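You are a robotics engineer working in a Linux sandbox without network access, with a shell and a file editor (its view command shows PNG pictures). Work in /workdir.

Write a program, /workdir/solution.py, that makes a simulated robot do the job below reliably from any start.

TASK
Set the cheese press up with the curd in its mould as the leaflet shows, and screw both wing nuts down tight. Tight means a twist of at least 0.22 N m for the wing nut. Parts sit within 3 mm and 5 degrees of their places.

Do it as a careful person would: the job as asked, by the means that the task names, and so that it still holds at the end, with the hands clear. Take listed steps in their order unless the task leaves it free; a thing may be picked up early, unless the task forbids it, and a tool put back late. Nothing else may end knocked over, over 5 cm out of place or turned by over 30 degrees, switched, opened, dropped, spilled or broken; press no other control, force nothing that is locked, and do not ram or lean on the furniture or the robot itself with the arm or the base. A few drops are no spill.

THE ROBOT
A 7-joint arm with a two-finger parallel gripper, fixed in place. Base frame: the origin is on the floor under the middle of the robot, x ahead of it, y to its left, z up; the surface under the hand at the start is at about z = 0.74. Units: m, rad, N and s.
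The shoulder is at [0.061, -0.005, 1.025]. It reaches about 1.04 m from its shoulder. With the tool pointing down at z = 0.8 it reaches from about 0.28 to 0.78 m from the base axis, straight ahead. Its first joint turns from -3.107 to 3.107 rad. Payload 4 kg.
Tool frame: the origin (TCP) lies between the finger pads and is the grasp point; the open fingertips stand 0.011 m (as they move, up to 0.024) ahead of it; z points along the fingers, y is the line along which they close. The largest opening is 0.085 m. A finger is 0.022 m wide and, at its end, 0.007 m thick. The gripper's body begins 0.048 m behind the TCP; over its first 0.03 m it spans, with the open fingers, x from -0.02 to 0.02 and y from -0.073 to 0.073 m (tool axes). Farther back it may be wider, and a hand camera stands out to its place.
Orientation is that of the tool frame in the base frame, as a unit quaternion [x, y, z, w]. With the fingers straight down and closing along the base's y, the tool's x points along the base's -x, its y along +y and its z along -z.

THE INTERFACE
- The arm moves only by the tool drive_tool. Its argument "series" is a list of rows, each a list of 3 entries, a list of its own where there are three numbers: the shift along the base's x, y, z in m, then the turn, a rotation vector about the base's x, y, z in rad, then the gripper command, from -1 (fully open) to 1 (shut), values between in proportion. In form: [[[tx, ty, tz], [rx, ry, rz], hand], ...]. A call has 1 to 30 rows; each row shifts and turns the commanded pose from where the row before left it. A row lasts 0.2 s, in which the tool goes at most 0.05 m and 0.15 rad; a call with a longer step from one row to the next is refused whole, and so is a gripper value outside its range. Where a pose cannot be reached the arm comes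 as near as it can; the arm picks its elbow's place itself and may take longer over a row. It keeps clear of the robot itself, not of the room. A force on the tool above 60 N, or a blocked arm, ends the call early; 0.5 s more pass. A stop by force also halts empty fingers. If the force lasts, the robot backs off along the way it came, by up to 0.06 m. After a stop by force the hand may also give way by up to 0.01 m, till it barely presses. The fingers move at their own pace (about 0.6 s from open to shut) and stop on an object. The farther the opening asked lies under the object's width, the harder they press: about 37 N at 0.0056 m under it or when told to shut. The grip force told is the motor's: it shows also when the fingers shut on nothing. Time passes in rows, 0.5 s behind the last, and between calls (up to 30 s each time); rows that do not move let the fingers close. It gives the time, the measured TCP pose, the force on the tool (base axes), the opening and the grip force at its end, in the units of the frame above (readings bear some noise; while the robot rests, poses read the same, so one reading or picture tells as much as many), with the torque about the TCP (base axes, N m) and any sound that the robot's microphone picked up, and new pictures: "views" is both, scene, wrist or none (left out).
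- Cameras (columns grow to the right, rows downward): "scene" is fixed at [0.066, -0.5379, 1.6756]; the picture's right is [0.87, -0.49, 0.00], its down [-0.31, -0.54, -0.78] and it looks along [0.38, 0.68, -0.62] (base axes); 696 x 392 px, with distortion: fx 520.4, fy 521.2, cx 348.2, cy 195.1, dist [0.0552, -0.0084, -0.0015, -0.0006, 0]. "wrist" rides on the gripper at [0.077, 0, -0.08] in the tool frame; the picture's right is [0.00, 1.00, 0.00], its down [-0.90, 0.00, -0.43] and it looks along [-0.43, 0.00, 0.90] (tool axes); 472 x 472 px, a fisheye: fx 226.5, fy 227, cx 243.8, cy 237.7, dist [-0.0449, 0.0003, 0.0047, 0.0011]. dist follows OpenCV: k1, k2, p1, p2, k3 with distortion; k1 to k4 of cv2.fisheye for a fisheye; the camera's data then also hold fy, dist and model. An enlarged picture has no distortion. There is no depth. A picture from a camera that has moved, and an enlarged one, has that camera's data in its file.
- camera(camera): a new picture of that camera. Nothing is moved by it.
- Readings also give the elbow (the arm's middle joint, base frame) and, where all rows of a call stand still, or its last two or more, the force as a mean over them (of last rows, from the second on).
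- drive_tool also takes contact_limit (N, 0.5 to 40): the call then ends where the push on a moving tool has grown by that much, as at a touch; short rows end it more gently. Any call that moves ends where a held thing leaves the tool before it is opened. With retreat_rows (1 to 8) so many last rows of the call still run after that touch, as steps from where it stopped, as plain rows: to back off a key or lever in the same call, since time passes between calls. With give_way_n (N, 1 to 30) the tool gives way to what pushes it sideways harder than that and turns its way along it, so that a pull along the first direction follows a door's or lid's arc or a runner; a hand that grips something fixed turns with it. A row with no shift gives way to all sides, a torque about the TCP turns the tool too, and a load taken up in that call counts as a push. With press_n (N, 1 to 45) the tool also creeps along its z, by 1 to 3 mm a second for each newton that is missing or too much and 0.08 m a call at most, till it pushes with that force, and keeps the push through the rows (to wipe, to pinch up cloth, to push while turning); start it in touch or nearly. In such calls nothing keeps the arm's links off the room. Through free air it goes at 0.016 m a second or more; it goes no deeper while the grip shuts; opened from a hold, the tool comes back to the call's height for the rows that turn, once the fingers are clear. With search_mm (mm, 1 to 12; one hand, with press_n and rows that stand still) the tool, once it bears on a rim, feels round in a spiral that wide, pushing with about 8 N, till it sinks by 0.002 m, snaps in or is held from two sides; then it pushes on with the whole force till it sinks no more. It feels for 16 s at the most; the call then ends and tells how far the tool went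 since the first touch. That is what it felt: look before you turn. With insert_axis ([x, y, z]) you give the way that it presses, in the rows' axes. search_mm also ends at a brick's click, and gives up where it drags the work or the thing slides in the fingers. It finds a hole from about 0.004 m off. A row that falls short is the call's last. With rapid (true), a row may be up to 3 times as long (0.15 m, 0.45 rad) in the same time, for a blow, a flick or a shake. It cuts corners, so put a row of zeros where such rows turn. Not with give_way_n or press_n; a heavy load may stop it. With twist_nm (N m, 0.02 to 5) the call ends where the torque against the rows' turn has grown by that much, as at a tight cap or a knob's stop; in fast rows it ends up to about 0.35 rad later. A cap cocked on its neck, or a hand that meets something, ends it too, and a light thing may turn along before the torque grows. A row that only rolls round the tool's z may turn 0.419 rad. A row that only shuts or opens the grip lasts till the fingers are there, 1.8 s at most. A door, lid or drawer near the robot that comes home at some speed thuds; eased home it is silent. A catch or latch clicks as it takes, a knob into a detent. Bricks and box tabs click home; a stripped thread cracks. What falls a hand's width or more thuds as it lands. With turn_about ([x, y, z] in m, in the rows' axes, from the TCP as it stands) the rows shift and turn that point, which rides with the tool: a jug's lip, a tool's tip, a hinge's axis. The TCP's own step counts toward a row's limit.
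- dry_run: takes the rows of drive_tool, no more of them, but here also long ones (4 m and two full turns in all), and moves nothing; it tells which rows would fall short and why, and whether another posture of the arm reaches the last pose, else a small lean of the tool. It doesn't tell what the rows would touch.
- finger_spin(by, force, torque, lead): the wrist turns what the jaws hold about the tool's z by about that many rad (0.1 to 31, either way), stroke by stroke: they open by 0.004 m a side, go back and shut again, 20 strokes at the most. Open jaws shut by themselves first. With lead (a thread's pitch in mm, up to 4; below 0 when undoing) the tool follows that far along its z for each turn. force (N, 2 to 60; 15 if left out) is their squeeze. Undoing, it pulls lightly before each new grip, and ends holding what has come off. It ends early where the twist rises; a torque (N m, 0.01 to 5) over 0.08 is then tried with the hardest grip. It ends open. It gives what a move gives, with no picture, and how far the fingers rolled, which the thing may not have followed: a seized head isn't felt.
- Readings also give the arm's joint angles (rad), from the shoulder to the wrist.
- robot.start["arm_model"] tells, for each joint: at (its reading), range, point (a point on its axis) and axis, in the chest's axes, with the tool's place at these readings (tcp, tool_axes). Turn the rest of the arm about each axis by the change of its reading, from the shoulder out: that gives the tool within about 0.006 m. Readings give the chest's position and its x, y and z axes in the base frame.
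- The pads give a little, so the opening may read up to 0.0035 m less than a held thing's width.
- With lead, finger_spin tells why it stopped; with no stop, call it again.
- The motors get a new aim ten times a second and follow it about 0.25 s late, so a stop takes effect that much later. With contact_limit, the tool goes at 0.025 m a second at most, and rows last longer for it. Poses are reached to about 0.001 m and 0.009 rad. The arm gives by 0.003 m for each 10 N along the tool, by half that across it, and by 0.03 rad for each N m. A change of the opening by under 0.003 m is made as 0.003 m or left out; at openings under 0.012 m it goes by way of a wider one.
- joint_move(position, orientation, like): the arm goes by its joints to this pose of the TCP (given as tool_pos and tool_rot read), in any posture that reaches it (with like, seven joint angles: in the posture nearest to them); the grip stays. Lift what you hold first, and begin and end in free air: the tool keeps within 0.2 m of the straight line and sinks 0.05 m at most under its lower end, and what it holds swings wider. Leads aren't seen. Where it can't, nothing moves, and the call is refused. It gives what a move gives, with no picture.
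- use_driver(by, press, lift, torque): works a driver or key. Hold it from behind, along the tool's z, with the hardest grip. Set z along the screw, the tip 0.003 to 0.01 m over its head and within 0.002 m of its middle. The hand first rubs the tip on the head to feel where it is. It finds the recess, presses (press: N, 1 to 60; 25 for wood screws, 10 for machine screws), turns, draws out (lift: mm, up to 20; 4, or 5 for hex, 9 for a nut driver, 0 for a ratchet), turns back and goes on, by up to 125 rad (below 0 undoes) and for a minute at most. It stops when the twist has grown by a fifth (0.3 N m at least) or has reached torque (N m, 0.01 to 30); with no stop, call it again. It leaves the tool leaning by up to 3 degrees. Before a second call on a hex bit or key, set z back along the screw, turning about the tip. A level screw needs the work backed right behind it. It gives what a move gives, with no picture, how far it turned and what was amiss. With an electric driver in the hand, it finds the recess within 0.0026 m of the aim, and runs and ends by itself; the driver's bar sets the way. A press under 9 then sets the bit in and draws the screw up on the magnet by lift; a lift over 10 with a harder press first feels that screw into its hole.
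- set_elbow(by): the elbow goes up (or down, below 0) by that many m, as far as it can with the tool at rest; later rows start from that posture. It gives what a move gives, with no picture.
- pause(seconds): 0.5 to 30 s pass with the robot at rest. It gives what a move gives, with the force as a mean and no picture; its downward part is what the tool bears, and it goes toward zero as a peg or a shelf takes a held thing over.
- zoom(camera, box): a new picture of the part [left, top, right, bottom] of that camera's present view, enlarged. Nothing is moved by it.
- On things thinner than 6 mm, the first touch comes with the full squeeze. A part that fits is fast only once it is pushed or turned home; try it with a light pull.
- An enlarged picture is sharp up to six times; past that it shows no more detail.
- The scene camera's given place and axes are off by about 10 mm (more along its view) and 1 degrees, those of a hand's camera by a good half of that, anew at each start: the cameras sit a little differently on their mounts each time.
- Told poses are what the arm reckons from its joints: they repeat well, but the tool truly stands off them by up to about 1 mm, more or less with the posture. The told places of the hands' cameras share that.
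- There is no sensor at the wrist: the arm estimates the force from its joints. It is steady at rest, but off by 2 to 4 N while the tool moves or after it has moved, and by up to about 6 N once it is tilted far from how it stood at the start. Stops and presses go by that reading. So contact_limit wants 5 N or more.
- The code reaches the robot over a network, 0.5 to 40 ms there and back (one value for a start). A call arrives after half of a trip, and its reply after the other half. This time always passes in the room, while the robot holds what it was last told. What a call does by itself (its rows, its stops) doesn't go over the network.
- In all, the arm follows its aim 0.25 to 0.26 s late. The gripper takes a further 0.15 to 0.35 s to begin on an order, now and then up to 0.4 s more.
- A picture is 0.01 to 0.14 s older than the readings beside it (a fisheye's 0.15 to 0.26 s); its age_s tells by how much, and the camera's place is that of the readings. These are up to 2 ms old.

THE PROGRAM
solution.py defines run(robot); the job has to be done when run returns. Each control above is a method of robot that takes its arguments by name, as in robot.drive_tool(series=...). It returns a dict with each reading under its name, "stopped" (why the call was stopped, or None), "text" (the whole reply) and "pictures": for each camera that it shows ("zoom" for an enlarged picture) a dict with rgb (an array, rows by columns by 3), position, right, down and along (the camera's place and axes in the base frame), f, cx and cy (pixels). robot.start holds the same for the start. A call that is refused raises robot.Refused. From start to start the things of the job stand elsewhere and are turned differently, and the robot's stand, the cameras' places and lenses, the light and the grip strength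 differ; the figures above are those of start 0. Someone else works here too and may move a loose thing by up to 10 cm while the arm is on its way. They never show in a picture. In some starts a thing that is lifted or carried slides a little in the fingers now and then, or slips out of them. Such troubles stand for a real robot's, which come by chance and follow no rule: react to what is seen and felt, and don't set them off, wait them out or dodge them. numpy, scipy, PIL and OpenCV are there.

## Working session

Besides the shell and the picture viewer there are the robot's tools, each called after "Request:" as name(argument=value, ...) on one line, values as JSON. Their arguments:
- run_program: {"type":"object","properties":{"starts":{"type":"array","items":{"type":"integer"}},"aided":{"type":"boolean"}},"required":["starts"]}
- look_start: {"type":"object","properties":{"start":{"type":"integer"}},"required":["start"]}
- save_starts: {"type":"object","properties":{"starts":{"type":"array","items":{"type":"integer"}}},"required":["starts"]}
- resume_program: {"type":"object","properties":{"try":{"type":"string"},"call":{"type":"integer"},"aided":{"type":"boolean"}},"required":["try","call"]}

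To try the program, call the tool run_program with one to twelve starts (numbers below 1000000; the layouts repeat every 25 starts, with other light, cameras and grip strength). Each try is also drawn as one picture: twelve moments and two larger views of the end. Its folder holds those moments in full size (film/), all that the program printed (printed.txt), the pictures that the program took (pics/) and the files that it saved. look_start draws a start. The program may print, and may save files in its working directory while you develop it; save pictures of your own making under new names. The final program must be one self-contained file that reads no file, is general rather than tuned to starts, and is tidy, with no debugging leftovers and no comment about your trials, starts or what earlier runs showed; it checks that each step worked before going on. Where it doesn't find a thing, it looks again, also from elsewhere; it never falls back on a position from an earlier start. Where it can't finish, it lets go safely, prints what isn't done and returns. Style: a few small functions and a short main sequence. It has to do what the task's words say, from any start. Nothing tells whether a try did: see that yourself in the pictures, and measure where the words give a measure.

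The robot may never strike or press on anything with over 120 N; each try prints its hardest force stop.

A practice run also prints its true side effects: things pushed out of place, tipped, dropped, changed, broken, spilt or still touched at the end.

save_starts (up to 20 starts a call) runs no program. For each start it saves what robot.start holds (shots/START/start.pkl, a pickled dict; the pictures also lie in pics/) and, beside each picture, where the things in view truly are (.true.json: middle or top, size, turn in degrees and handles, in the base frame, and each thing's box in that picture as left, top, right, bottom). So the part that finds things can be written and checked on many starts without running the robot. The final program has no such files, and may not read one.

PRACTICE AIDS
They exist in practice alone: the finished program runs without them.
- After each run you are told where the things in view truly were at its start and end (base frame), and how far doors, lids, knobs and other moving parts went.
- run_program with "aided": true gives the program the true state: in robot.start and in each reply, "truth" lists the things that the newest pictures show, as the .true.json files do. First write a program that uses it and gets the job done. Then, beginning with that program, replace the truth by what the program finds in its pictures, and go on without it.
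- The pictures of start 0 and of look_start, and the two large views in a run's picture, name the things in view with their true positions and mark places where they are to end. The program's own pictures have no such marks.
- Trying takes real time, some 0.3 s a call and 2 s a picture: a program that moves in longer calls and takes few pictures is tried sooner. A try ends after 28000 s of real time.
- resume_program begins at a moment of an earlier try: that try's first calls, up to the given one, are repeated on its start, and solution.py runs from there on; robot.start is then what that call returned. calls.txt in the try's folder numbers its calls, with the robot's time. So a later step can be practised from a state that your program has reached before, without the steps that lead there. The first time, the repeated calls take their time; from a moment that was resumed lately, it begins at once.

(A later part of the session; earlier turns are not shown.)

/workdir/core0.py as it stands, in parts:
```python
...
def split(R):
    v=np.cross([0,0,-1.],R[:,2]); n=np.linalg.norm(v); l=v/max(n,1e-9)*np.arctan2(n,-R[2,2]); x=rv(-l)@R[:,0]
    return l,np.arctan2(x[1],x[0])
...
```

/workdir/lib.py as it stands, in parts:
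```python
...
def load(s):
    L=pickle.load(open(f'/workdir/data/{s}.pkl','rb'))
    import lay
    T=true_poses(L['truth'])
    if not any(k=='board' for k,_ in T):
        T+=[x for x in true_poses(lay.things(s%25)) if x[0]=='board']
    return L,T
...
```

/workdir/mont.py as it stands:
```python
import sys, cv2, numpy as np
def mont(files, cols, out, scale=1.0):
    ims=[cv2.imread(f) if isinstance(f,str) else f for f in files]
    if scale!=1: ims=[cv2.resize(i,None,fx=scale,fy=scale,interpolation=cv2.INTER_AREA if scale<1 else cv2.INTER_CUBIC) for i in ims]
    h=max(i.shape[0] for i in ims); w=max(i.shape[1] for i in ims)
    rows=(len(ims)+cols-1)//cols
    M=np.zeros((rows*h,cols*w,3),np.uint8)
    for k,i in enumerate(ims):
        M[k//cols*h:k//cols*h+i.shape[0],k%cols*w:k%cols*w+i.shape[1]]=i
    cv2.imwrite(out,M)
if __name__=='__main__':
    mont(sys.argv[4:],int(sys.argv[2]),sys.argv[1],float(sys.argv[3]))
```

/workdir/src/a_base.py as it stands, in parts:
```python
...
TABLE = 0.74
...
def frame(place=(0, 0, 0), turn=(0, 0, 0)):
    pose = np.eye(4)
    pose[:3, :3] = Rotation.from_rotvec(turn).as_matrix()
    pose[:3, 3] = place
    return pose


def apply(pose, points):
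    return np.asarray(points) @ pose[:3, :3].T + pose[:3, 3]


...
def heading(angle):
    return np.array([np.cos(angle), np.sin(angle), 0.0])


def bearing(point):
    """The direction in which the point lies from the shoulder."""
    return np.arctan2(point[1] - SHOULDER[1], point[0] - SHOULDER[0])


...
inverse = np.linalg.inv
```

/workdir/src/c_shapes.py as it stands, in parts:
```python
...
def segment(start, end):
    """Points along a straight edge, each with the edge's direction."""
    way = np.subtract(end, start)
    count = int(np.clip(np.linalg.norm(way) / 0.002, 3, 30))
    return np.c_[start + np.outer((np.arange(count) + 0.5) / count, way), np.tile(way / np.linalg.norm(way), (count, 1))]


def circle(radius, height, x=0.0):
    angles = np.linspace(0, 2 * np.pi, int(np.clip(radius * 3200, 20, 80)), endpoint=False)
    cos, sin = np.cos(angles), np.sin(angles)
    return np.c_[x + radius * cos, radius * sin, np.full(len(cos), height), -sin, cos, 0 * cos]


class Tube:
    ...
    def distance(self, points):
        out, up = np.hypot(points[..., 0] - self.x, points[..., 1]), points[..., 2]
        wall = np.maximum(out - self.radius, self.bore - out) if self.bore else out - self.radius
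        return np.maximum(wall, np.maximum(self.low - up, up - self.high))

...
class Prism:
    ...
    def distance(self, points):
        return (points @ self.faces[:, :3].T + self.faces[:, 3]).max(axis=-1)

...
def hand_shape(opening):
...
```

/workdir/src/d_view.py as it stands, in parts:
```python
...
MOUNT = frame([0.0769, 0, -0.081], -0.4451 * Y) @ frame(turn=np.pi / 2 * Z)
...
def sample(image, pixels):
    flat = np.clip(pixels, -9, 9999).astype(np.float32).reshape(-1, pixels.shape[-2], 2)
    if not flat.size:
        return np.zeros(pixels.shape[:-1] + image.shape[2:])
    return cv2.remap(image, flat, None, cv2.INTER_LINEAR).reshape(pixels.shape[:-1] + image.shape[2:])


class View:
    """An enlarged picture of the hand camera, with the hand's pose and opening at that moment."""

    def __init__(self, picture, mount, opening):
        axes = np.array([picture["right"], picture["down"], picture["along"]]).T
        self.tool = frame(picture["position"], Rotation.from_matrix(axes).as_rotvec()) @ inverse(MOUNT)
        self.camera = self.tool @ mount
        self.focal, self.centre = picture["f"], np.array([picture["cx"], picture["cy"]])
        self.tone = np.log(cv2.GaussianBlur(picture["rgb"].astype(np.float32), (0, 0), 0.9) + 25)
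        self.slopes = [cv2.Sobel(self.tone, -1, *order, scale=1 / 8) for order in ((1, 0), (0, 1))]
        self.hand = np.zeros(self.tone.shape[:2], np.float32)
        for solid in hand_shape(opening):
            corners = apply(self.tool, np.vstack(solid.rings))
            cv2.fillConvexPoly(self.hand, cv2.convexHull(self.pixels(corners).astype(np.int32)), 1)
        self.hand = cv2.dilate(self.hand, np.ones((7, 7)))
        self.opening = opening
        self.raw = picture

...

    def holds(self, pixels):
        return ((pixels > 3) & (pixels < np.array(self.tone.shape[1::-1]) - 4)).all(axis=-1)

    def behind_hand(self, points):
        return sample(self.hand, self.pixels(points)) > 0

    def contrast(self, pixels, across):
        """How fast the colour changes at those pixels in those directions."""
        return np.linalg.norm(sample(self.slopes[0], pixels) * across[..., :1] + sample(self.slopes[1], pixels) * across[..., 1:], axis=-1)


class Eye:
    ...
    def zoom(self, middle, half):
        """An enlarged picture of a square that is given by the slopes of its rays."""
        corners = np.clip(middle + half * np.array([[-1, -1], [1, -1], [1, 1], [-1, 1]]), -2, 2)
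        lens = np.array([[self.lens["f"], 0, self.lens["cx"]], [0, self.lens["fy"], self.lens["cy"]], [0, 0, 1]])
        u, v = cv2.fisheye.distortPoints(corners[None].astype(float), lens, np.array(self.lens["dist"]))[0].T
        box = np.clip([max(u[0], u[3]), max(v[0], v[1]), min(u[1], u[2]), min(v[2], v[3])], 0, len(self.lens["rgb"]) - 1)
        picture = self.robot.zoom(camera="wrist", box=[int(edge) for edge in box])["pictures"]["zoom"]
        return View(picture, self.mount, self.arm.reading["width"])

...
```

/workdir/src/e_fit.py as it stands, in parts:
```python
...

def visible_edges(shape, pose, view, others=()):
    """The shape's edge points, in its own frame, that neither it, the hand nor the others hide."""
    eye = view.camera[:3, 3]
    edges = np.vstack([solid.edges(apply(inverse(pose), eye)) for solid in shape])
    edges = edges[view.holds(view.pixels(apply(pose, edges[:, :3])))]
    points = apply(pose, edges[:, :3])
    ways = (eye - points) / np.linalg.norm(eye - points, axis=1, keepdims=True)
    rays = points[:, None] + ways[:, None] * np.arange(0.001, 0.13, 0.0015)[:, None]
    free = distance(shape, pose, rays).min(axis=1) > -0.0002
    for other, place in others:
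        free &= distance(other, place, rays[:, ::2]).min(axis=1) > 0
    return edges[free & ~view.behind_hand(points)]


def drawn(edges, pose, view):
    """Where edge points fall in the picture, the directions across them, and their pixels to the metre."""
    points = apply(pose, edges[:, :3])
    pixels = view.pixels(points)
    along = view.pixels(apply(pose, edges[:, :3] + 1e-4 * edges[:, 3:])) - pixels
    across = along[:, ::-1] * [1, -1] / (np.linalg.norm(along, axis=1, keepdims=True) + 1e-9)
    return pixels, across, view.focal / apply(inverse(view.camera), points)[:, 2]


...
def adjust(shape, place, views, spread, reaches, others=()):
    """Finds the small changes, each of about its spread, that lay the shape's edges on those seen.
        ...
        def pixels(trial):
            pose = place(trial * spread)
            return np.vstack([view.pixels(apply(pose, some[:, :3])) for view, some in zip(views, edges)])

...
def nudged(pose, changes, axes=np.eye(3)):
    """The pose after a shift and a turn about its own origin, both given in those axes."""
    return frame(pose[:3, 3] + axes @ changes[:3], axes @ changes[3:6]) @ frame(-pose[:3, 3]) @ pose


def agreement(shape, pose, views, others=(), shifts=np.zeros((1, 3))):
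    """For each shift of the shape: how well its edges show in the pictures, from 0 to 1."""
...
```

View /workdir/pics/m.png

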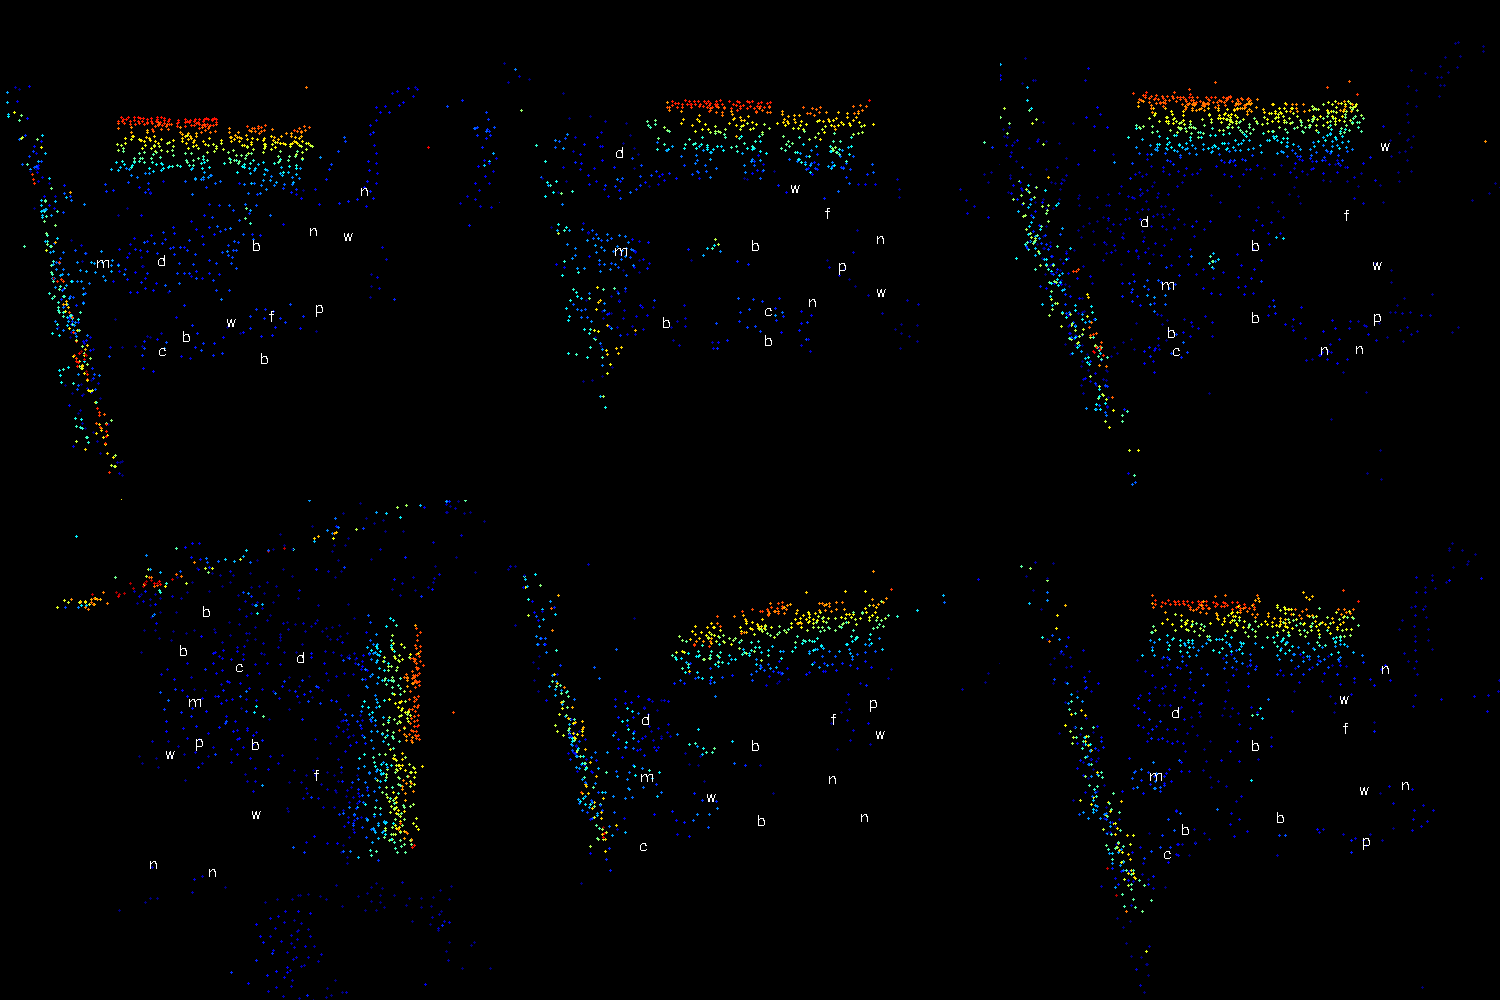

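```bash
cd /workdir && cat > t12.py <<'E'
from lib import *
R=pickle.load(open('data/cal.pkl','rb'))
FACE={'base':circle(.05,.022),'dish':circle(.02,.005),'mould':circle(.02,.06),'curd':circle(.012,.038),'follower':circle(.019,.012),'pusher':circle(.012,.036),'bar':segment([-.05,0,.018],[.05,0,.018]),'washer':circle(.009,.008),'board':circle(.02,.008),
'nut':np.array([[s*x,.002,z] for s in(-1,1) for x,z in((.015,.014),(.017,.018),(.013,.011),(.015,.018))]),'table':circle(.13,0)}
S={}; ims=[]
for s in range(25,38):
    L,T=load(s); B,m=R[s]; V=[View(p,m,.085) for p in L['survey']]
    row={}
    for k,P in T+[('table',B)]:
        best=None
        for v in V:
            X_=apply(P,FACE[k][:,:3]); px=v.pixels(X_); ok=v.holds(px)&~v.behind_hand(X_)
            if ok.mean()>(.3 if k=='table' else .9):
                c=np.median(sample(v.tone,px[ok]),0); S.setdefault(k,[]).append([c[0]-c[1],c[2]-c[1],c[1],s]); best=v
        if best is None: print('unseen',s,k)
        elif k in('nut','pusher','follower','curd','mould'):
            u=best.pixels(P[:3,3][None]+[0,0,.015])[0]; row.setdefault(k,[]).append(cv2.resize(cv2.getRectSubPix(best.raw['rgb'][...,::-1].copy(),(76,76),tuple(map(float,u))),(114,114)))
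    ims.append([x for k in('nut','pusher','follower','curd','mould') for x in row.get(k,[np.zeros((114,114,3),np.uint8)])])
for k,v in S.items():
    v=np.array(v); ref=np.array([np.mean([x for x in S['base'] if x[3]==s],0) for s in v[:,3]]); d=(v-ref)[:,:3]
    print(k,len(v),'abs',v[:,:3].mean(0),v[:,:3].std(0),'rel',d.mean(0),d.std(0),d.min(0),d.max(0))
mont([r[min(j,len(r)-1)] for j in range(6) for r in ims],13,'pics/m.png')
E
python3 t12.py
```

```text
unseen 27 base
unseen 32 base
base 18 abs [ 0.04 -0.05  4.56] [0.02 0.02 0.1 ] rel [0. 0. 0.] [0.   0.   0.07] [-0.   -0.   -0.16] [0.   0.   0.16]
numpy/_core/fromnumeric.py:3860: RuntimeWarning: Mean of empty slice.
  return _methods._mean(a, axis=axis, dtype=dtype,
numpy/_core/_methods.py:144: RuntimeWarning: invalid value encountered in scalar divide
  ret = ret.dtype.type(ret / rcount)
Traceback (most recent call last):
  File "/workdir/t12.py", line 20, in <module>
    v=np.array(v); ref=np.array([np.mean([x for x in S['base'] if x[3]==s],0) for s in v[:,3]]); d=(v-ref)[:,:3]
                       ~~~~~~~~^^^^^^^^^^^^^^^^^^^^^^^^^^^^^^^^^^^^^^^^^^^^^^^^^^^^^^^^^^^^^^^^
ValueError: setting an array element with a sequence. The requested array has an inhomogeneous shape after 1 dimensions. The detected shape was (16,) + inhomogeneous part.
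```

View /workdir/pics/m.png

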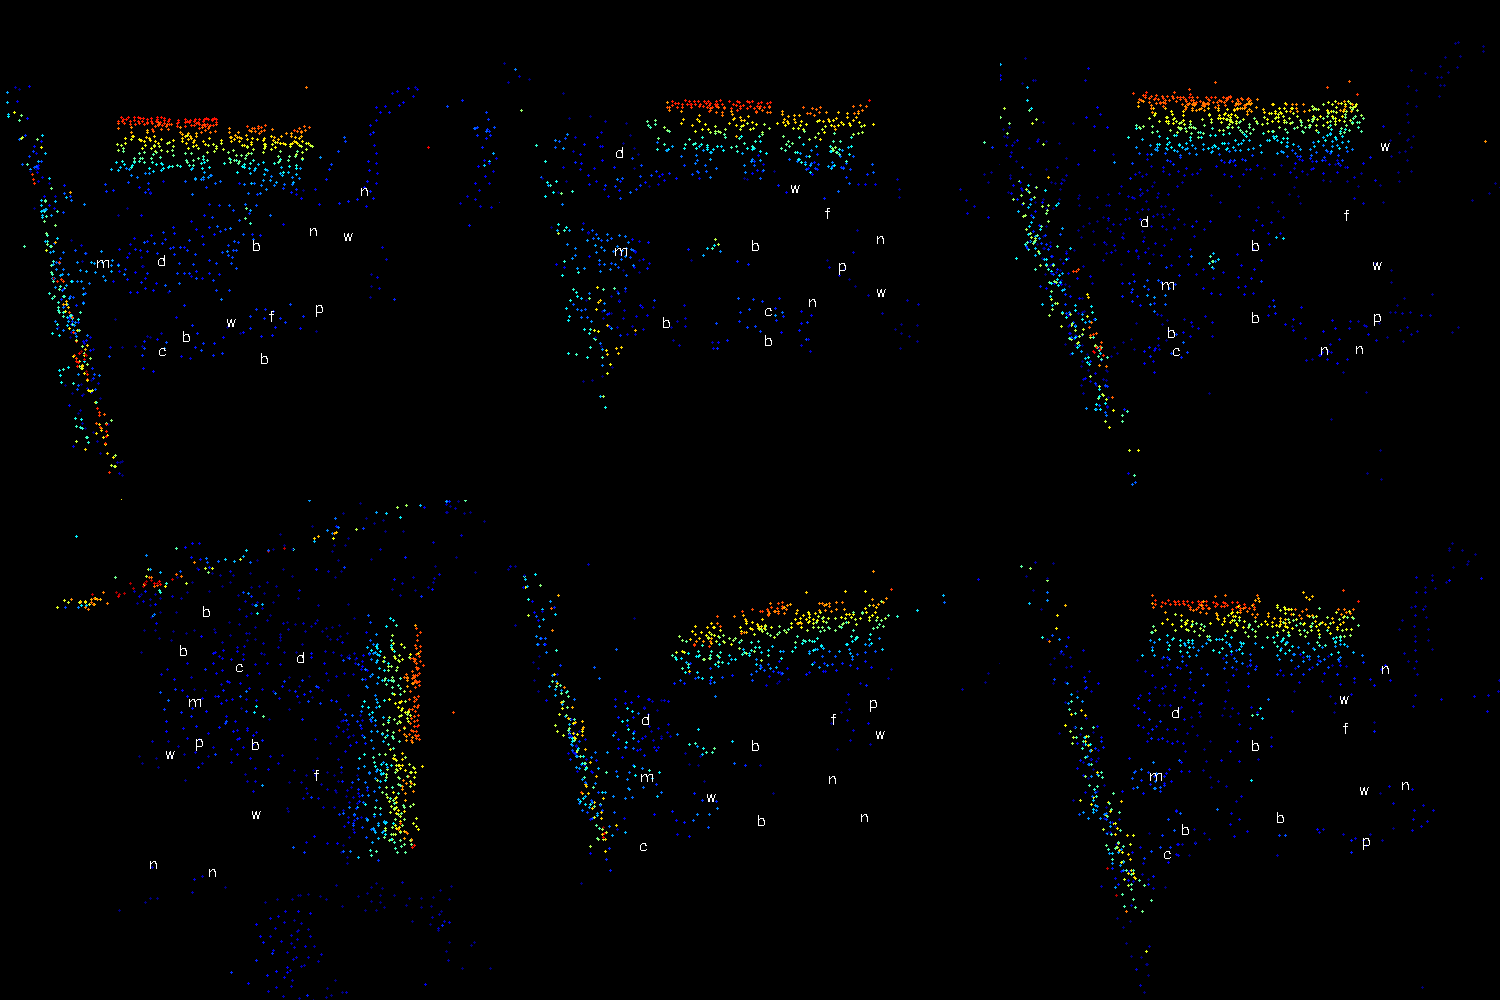

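```bash
cd /workdir && sed -i "s/(.3 if k=='table' else .9)/(.3 if k in('table','base') else .9)/" t12.py && python3 t12.py
```

```text
base 52 abs [ 0.04 -0.05  4.58] [0.02 0.02 0.11] rel [0. 0. 0.] [0.01 0.01 0.09] [-0.01 -0.02 -0.28] [0.02 0.01 0.19]
dish 16 abs [ 0.09 -0.13  5.17] [0.02 0.02 0.08] rel [ 0.04 -0.08  0.59] [0.   0.01 0.05] [ 0.03 -0.09  0.49] [ 0.05 -0.07  0.66]
mould 18 abs [ 0.26 -0.26  4.04] [0.04 0.04 0.13] rel [ 0.22 -0.21 -0.54] [0.03 0.03 0.11] [ 0.17 -0.29 -0.72] [ 0.29 -0.15 -0.32]
curd 22 abs [ 0.11 -0.23  5.2 ] [0.02 0.02 0.08] rel [ 0.07 -0.18  0.63] [0.01 0.01 0.1 ] [ 0.05 -0.2   0.46] [ 0.1  -0.14  0.82]
follower 26 abs [ 0.26 -0.35  4.93] [0.02 0.04 0.12] rel [ 0.22 -0.3   0.35] [0.01 0.03 0.08] [ 0.19 -0.37  0.15] [ 0.25 -0.25  0.46]
pusher 23 abs [ 0.26 -0.2   4.57] [0.03 0.04 0.16] rel [ 0.22 -0.15 -0.01] [0.04 0.05 0.17] [ 0.17 -0.26 -0.41] [ 0.31 -0.07  0.27]
bar 19 abs [ 0.26 -0.35  4.95] [0.02 0.05 0.13] rel [ 0.22 -0.3   0.37] [0.02 0.03 0.1 ] [ 0.19 -0.36  0.11] [ 0.26 -0.25  0.53]
washer 47 abs [ 0.78 -0.11  4.4 ] [0.13 0.04 0.17] rel [ 0.74 -0.07 -0.18] [0.13 0.02 0.15] [ 0.38 -0.13 -0.57] [ 0.94 -0.03  0.09]
nut 37 abs [ 0.2  -0.67  5.13] [0.1  0.18 0.36] rel [ 0.16 -0.63  0.55] [0.1  0.18 0.35] [-0.06 -0.79 -0.1 ] [ 0.28 -0.09  1.07]
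board 20 abs [ 0.3  -0.42  4.73] [0.02 0.03 0.08] rel [ 0.25 -0.36  0.15] [0.01 0.02 0.06] [ 0.23 -0.4   0.03] [ 0.28 -0.32  0.27]
table 52 abs [ 0.29 -0.32  4.6 ] [0.02 0.03 0.1 ] rel [ 0.25 -0.27  0.02] [0.01 0.03 0.07] [ 0.22 -0.34 -0.16] [ 0.28 -0.21  0.14]
```

View /workdir/pics/m.png

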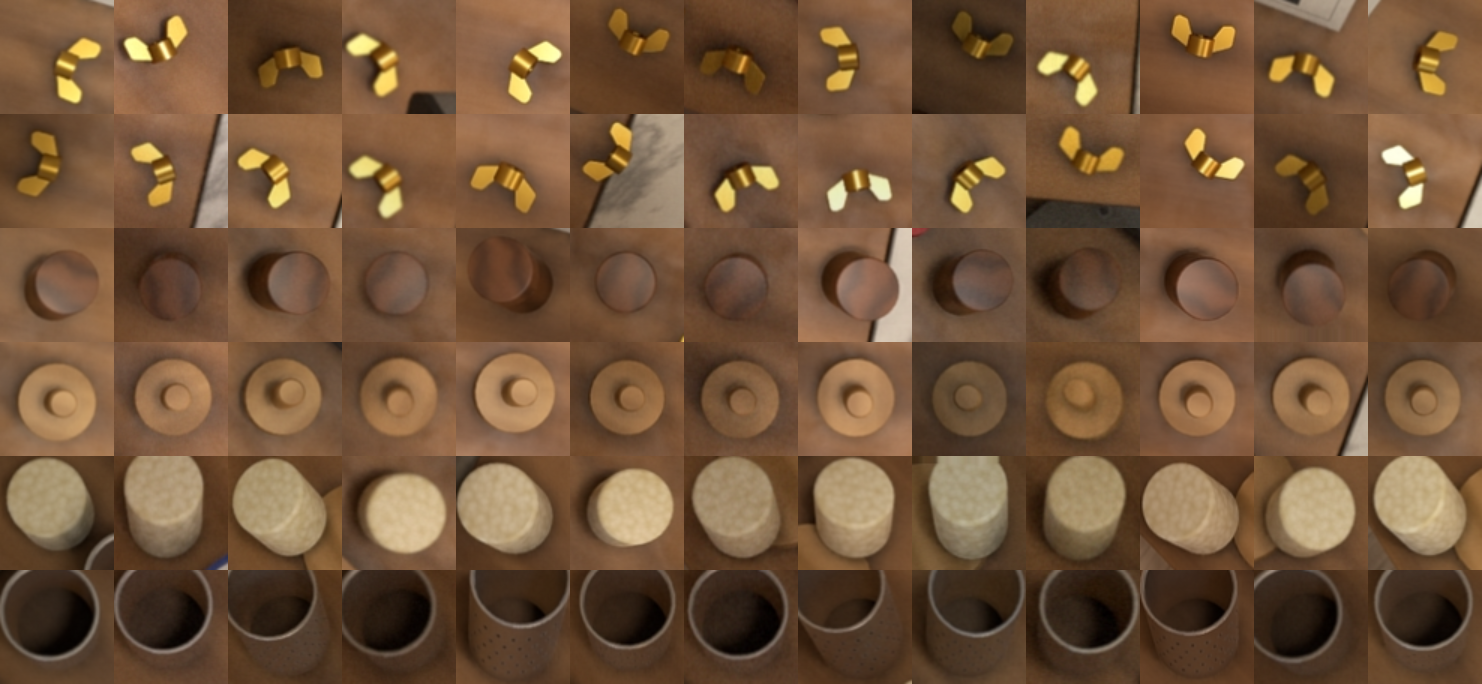

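```bash
cd /workdir && python3 - <<'E'
s=open('src/e_fit.py').read()
a=s.index('def visible_edges'); b=s.index('def drawn')
s=s[:a]+'''def sight_lines(points, eye):
    ways = (eye - points) / np.linalg.norm(eye - points, axis=1, keepdims=True)
    return points[:, None] + ways[:, None] * np.r_[0.001:0.02:0.0015, 0.02:0.13:0.003][:, None]


def own_edges(shape, pose, eye):
    """The shape's edge points, in its own frame, that it does not itself hide from the eye."""
    eye = apply(inverse(pose), eye)
    edges = np.vstack([solid.edges(eye) for solid in shape])
    return edges[distance(shape, np.eye(4), sight_lines(edges[:, :3], eye)).min(axis=1) > -0.0002]


def visible_edges(shape, pose, view, others=()):
    """Those of its edge points that are in the picture, behind neither the hand nor the other parts."""
    edges = own_edges(shape, pose, view.camera[:3, 3])
    edges = edges[view.shows(apply(pose, edges[:, :3]))]
    for other in others:
        lines = sight_lines(apply(pose, edges[:, :3]), view.camera[:3, 3])
        edges = edges[distance(other.shape, other.pose, lines).min(axis=1) > -0.0002]
    return edges


'''+s[b:]
open('src/e_fit.py','w').write(s)
s=open('src/d_view.py').read()
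a=s.index('    def holds'); b=s.index('    def contrast')
s=s[:a]+'''    def shows(self, points):
        return sample(self.clear, self.pixels(points)) > 0.99

'''+s[b:]
a=s.index('        self.hand = np.zeros'); b=s.index('        self.opening')
s=s[:a]+'''        self.clear = np.pad(np.ones(np.subtract(self.tone.shape[:2], 2), np.float32), 1)
        for solid in hand_shape(opening):
            outline = cv2.convexHull(self.pixels(apply(self.tool, np.vstack(solid.rings))).astype(np.int32))
            cv2.fillConvexPoly(self.clear, outline, 0)
        self.clear = cv2.erode(self.clear, np.ones((7, 7)))
'''+s[b:]
open('src/d_view.py','w').write(s)
E
cat > src/f_find.py <<'E'


# ---------------------------------------------------------------- finding things

# For each part: points on a face that shows from above, that face's tone (red less green, blue less
# green, green; as logarithms) and how much this tone may differ.
WING_FACES = np.array([(x * side, y, z) for x, z in ((0.013, 0.011), (0.016, 0.017)) for y in (-0.002, 0.002) for side in (-1, 1)])
FACES = {
    "base": (circle(0.05, 0.022), (0.04, -0.05, 4.55), (0.08, 0.1, 0.5)),
    "dish": (circle(0.02, 0.005), (0.09, -0.13, 5.15), (0.08, 0.1, 0.4)),
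    "mould": (circle(0.02, 0.06), (0.26, -0.26, 4.05), (0.2, 0.2, 0.5)),
    "curd": (circle(0.012, 0.038), (0.11, -0.23, 5.2), (0.08, 0.1, 0.4)),
    "follower": (circle(0.019, 0.012), (0.26, -0.35, 4.9), (0.09, 0.14, 0.45)),
    "pusher": (circle(0.012, 0.036), (0.28, -0.21, 4.45), (0.13, 0.15, 0.55)),
    "bar": (circle(0.01, 0.018), (0.26, -0.35, 4.95), (0.09, 0.15, 0.45)),
    "washer": (circle(0.009, 0.008), (0.8, -0.11, 4.35), (0.3, 0.14, 0.6)),
    "nut": (WING_FACES, (0.2, -0.65, 5.0), (0.25, 0.45, 0.9)),
    "board": (circle(0.02, 0.008), (0.3, -0.42, 4.75), (0.09, 0.12, 0.4)),
}
OUTLINE_HEIGHT = {"base": 0.023, "dish": 0.022, "mould": 0.06, "curd": 0.043, "follower": 0.012, "pusher": 0.036,
                  "bar": 0.018, "washer": 0.008, "nut": 0.01, "board": 0.008}
TURNS = {"base": np.arange(0, np.pi, 0.06), "bar": np.arange(0, np.pi, 0.05), "nut": np.arange(0, 2 * np.pi, 0.17)}
ON_ITS_SIDE = frame(0.00875 * Z, np.pi / 2 * X)
ON_A_TOP = np.array([0.005, 0.005, 0.0004, 0.003, 0.003, 0.1])
CELL = 0.0015


class Part:
    def __init__(self, name, pose):
        self.name, self.shape, self.pose = name, SHAPES[name], pose

    @property
    def place(self):
        return self.pose[:3, 3]

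    def points(self):
        return apply(self.pose, np.vstack([solid.edges(X) for solid in self.shape])[:, :3])


def line_chart(views, middle, reach):
    """The edges seen on the level through middle, from above; a complex number holds each one's doubled angle."""
    steps = np.arange(-reach, reach, CELL)
    grid = middle + np.stack(np.broadcast_arrays(steps, steps[:, None], 0.0), axis=-1)
    lines, count = 0, 0
    for view in views:
        tone = sample(view.tone, view.pixels(grid))
        slope = (cv2.Sobel(tone, -1, 1, 0) + 1j * cv2.Sobel(tone, -1, 0, 1)) / 8
        seen = cv2.erode(view.shows(grid).astype(np.uint8), np.ones((3, 3)))
        lines += seen * (slope ** 2).sum(axis=2) / ((np.abs(slope) ** 2).sum(axis=2) + 0.03 ** 2)
        count += seen
    return ndimage.gaussian_filter(lines / np.maximum(count, 1), 0.8), grid


def likely_poses(name, views, middle, reach):
    """Poses on the table at which the part's outline shows best, each with its score."""
    rest, level = ON_ITS_SIDE if name == "nut" else np.eye(4), OUTLINE_HEIGHT[name]
    edges = own_edges(SHAPES[name], rest, 9 * Z)
    points, ways = apply(rest, edges[:, :3]), edges[:, 3:] @ rest[:3, :3].T
    flat = (abs(points[:, 2] - level) < 0.0055) & (abs(ways[:, 2]) < 0.5)
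    points, ways = points[flat, :2] @ [1, 1j] / CELL, ways[flat, :2] @ [1, 1j]
    size = int(abs(points).max()) + 2
    lines, grid = line_chart(views, np.r_[middle[:2], TABLE + level], reach + size * CELL)
    turns, scores = TURNS.get(name, [0.0]), []
    for turn in turns:
        kernel, spots = np.zeros((2 * size + 1,) * 2, complex), points * np.exp(1j * turn) + size * (1 + 1j)
        np.add.at(kernel, (np.rint(spots.imag).astype(int), np.rint(spots.real).astype(int)), -(ways * np.exp(1j * turn)) ** 2)
        scores.append(sum(cv2.filter2D(half(lines).astype(np.float32), -1, half(kernel) / len(points)) for half in (np.real, np.imag)))
    best, turned = np.max(scores, axis=0), np.argmax(scores, axis=0)
    peaks = (best == ndimage.maximum_filter(best, 11)) & (np.linalg.norm(grid[..., :2] - middle[:2], axis=2) < reach)
    found = sorted(zip(*np.nonzero(peaks)), key=lambda at: -best[at])[:40]
    return [(best[at], frame(grid[at] - level * Z, turns[turned[at]] * Z) @ rest) for at in found]


def off_colour(name, pose, views):
    """How far the part's face is from its usual colour: about 0 for a match, up to 1."""
    face, usual, leeway = FACES[name]
    points = apply(pose, face[:, :3])
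    tones = np.vstack([sample(view.tone, view.pixels(points))[view.shows(points)] for view in views])
    if not len(tones):
        return 0.3
    red, green, blue = np.median(tones, axis=0)
    return min(1.0, 0.15 * (((np.array([red - green, blue - green, green]) - usual) / leeway) ** 2).sum())


def fitted(name, pose, views, spread=ON_A_TOP, others=(), reach=0.004):
    reaches = np.geomspace(reach, 0.0006, 4)
    return adjust(SHAPES[name], lambda changes: nudged(pose, changes), views, spread, reaches, others)


def find(name, views, middle, reach, others=()):
    """The best match for the part near middle, away from the other parts, with its score."""
    spread = ON_A_TOP + (name == "curd") * np.array([0, 0, 0.005, 0.15, 0.15, 0])
    guesses = [(score - off_colour(name, pose, views), pose) for score, pose in likely_poses(name, views, middle, reach)
               if all(distance(other.shape, other.pose, pose[:3, 3] + 0.005 * Z) > 0.006 for other in others if other.name != "board")]
    best = 0.0, None
    for _, pose in sorted(guesses, key=lambda guess: -guess[0])[:3]:
        near = [view for view in views if view.shows(Part(name, pose).points()).mean() > 0.2]
        if near:
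            pose = fitted(name, pose, near, spread, others, 0.006)
            score = agreement(SHAPES[name], pose, near, others)[0] - off_colour(name, pose, near)
            print('     ',name,round(_,2),round(score,2),pose[:3,3]) if os.environ.get('V') else 0
            best = max(best, (score, pose), key=lambda match: match[0])
    return best


def stereo_points(first, second):
    """Points of the room, from two fisheye pictures that were taken a few centimetres apart."""
    greys = [cv2.cvtColor(shot["rgb"], cv2.COLOR_RGB2GRAY) for shot in (first, second)]
    here = cv2.goodFeaturesToTrack(greys[0], 4000, 0.001, 3)
    there = cv2.calcOpticalFlowPyrLK(*greys, here, None, winSize=(13, 13))[0]
    back = cv2.calcOpticalFlowPyrLK(*greys[::-1], there, None, winSize=(13, 13))[0]
    rays = []
    for shot, pixels in ((first, here), (second, there)):
        slopes = cv2.fisheye.undistortPoints(pixels, *lens_of(shot))[:, 0]
        rays.append(np.c_[slopes, np.ones(len(slopes))] @ shot["camera"][:3, :3].T)
    normal, step = np.cross(*rays), (second["camera"] - first["camera"])[:3, 3]
    size = np.linalg.norm(normal, axis=1) + 1e-9
    depth = (np.cross(step, rays[1]) * normal).sum(axis=1) / size ** 2
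    good = (np.linalg.norm(back - here, axis=2)[:, 0] < 0.3) & (abs(normal @ step) / size < 0.002) & (depth > 0.1)
    return (first["camera"][:3, 3] + rays[0] * depth[:, None])[good]


def steep_faces(cloud):
    """Evenly spread points on the walls and boards that the cloud shows, down to the table."""
    chance, faces = np.random.default_rng(0), [np.zeros((0, 3))]
    while len(cloud) > 60 and len(faces) < 5:
        a, b, c = cloud[chance.integers(len(cloud), size=(3, 1500))]
        normals = np.cross(b - a, c - a)
        normals /= np.linalg.norm(normals, axis=1, keepdims=True) + 1e-12
        gaps = abs(normals @ cloud.T - (normals * a).sum(axis=1, keepdims=True))
        steep = np.linalg.norm(normals[:, :2], axis=1) > 0.6
        gap = gaps[((gaps < 0.007).sum(axis=1) * steep).argmax()]
        on, cloud = cloud[gap < 0.01], cloud[gap > 0.025]
        if len(on) < 60:
            break
        middle = on.mean(axis=0)
        normal = np.linalg.svd(on - middle, full_matrices=False)[2][2]
        along = np.cross(normal, Z) / np.linalg.norm(normal[:2])
        up = np.cross(along, normal)
        margin, top = (0.25, 1.4) if abs(normal[2]) < 0.25 else (0.025, np.percentile(on[:, 2], 99) + 0.02)
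        ends = np.percentile((on - middle) @ along, [1, 99]) + [-margin, margin]
        rises = (np.arange(TABLE, top, 0.015) - middle[2]) / up[2]
        faces.append(np.array([middle + far * along + rise * up for far in np.arange(*ends, 0.015) for rise in rises]))
    return np.vstack(faces)
E
python3 - <<'E'
s=open('/workdir/src/d_view.py').read()
s=s.replace('''class View:''','''def lens_of(picture):
    return np.array([[picture["f"], 0, picture["cx"]], [0, picture["fy"], picture["cy"]], [0, 0, 1]]), np.array(picture["dist"])


def tool_of(picture):
    axes = np.array([picture["right"], picture["down"], picture["along"]]).T
    return frame(picture["position"], Rotation.from_matrix(axes).as_rotvec()) @ inverse(MOUNT)


class View:''')
s=s.replace('''        axes = np.array([picture["right"], picture["down"], picture["along"]]).T
        self.tool = frame(picture["position"], Rotation.from_matrix(axes).as_rotvec()) @ inverse(MOUNT)
''','''        self.tool = tool_of(picture)
''')
s=s.replace('''        lens = np.array([[self.lens["f"], 0, self.lens["cx"]], [0, self.lens["fy"], self.lens["cy"]], [0, 0, 1]])
        u, v = cv2.fisheye.distortPoints(corners[None].astype(float), lens, np.array(self.lens["dist"]))[0].T
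''','''        u, v = cv2.fisheye.distortPoints(corners[None].astype(float), *lens_of(self.lens))[0].T
''')
open('/workdir/src/d_view.py','w').write(s)
E
cat > t13.py <<'E'
from lib import *
R=pickle.load(open('data/cal.pkl','rb'))
for s in map(int,sys.argv[1:]):
    L,T=load(s); B,m=R[s]; t=time.time()
    v=View(L['first'][0],MOUNT,.085); sc,P=find('base',[v],np.r_[v.camera[:2,3],0]+.12*heading(bearing(v.camera[:3,3])),.3)
    o=['base %.2f %.0f'%(sc,np.linalg.norm((P-B)[:2,3])*1e3)]
    V=[View(p,m,.085) for p in L['survey']]; parts=[Part('base',B)]
    for k in 'dish mould curd bar follower washer washer nut nut pusher board'.split():
        sc,P=find(k,V,B[:3,3],.42,parts)
        if P is None: o.append(k+' NONE'); continue
        e=min([np.linalg.norm((P-Q)[:2,3]) for n,Q in T if n==k]+[9])
        o.append('%s %.2f %.0f'%(k[:4],sc,e*1e3)+(' tilt %.0f'%np.degrees(np.arccos(P[2,2])) if k=='curd' else '')); parts.append(Part(k,P))
    print(s,' | '.join(o),round(time.time()-t),flush=True)
E
python3 t13.py 25 26 27 28 29 30 31 32 33 34 35 36 37
```

```text
25 base 0.73 8 | dish 0.75 6 | moul 0.59 3 | curd 0.87 3 tilt 2 | bar 0.55 5 | foll 0.74 3 | wash 0.69 1 | wash 0.66 440 | nut 0.45 1 | nut 0.35 2 | push 0.82 3 | boar 0.61 2 11
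26 base 0.69 9 | dish 0.76 7 | moul 0.61 5 | curd 0.95 4 tilt 5 | bar 0.61 2 | foll 0.82 3 | wash 0.89 2 | wash 0.80 2 | nut 0.50 2 | nut 0.47 1 | push 0.55 1 | boar 0.71 3 10
27 base 0.71 1 | dish 0.76 2 | moul 0.87 2 | curd 0.89 3 tilt 13 | bar 0.79 1 | foll 0.84 1 | wash 0.83 4 | wash 0.82 1 | nut 0.44 4 | nut 0.34 5 | push 0.78 2 | boar 0.90 1 10
28 base 0.68 5 | dish 0.76 3 | moul 0.77 3 | curd 0.95 1 tilt 1 | bar 0.82 1 | foll 0.79 1 | wash 0.91 1 | wash 0.84 1 | nut 0.50 1 | nut 0.37 0 | push 0.76 3 | boar 0.94 1 10
29 base 0.61 5 | dish 0.77 4 | moul 0.71 2 | curd 0.95 1 tilt 4 | bar 0.83 1 | foll 0.68 4 | wash 0.87 1 | wash 0.83 2 | nut 0.61 0 | nut 0.38 0 | push 0.58 2 | boar 0.90 9000 11
30 base 0.58 4 | dish 0.75 4 | moul 0.83 3 | curd 0.90 3 tilt 2 | bar 0.79 2 | foll 0.77 1 | wash 0.89 2 | wash 0.88 2 | nut 0.46 2 | nut 0.44 2 | push 0.85 2 | boar 0.88 3 11
31 base 0.76 6 | dish 0.79 2 | moul 0.79 2 | curd 0.94 2 tilt 2 | bar 0.80 1 | foll 0.78 0 | wash 0.81 2 | wash 0.79 1 | nut 0.45 1 | nut 0.45 3 | push 0.75 2 | boar 0.86 1 11
32 base 0.75 7 | dish 0.76 3 | moul 0.84 2 | curd 0.97 3 tilt 13 | bar 0.87 1 | foll 0.76 1 | wash 0.94 1 | wash 0.92 1 | nut 0.57 1 | nut 0.27 25 | push 0.63 2 | boar 0.91 1 10
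33 base 0.50 8 | dish 0.68 3 | moul 0.81 1 | curd 0.86 3 tilt 3 | bar 0.78 1 | foll 0.77 1 | wash 0.83 2 | wash 0.81 1 | nut 0.55 0 | nut 0.54 1 | push 0.70 1 | boar 0.05 9000 11
34 base 0.72 7 | dish 0.74 1 | moul 0.85 1 | curd 0.94 0 tilt 3 | bar 0.71 0 | foll 0.72 0 | wash 0.89 1 | wash 0.84 1 | nut 0.45 1 | nut 0.40 1 | push 0.63 1 | boar 0.91 0 10
35 base 0.69 5 | dish 0.76 3 | moul 0.87 2 | curd 0.85 1 tilt 7 | bar 0.82 1 | foll 0.84 2 | wash 0.91 1 | wash 0.83 3 | nut 0.47 2 | nut 0.46 2 | push 0.70 2 | boar 0.92 9000 10
36 base 0.72 3 | dish 0.76 6 | moul 0.81 3 | curd 0.83 7 tilt 6 | bar 0.72 3 | foll 0.60 6 | wash 0.87 5 | wash 0.75 2 | nut 0.55 6 | nut 0.28 6 | push 0.54 1 | boar 0.79 3 10/workdir/src/c_shapes.py:34: RuntimeWarning: divide by zero encountered in scalar divide
  aside = np.arccos(min(1.0, self.radius / np.hypot(eye[1], eye[0] - self.x)))
Traceback (most recent call last):
  File "/workdir/t13.py", line 9, in <module>
    sc,P=find(k,V,B[:3,3],.42,parts)
         ~~~~^^^^^^^^^^^^^^^^^^^^^^^
  File "/workdir/src/f_find.py", line 100, in find
    score = agreement(SHAPES[name], pose, near, others)[0] - off_colour(name, pose, near)
            ~~~~~~~~~^^^^^^^^^^^^^^^^^^^^^^^^^^^^^^^^^^
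  File "/workdir/src/e_fit.py", line 89, in agreement
    crossing, running = view.contrast(pixels, across) ** 2, view.contrast(pixels, across[:, ::-1] * [1, -1]) ** 2
                        ~~~~~~~~~~~~~^^^^^^^^^^^^^^^^
  File "/workdir/src/d_view.py", line 51, in contrast
    return np.linalg.norm(sample(self.slopes[0], pixels) * across[..., :1] + sample(self.slopes[1], pixels) * across[..., 1:], axis=-1)
                          ~~~~~~^^^^^^^^^^^^^^^^^^^^^^^^
  File "/workdir/src/d_view.py", line 10, in sample
    flat = np.clip(pixels, -9, 9999).astype(np.float32).reshape(-1, pixels.shape[-2], 2)
ValueError: cannot reshape array of size 0 into shape (0,2)
```

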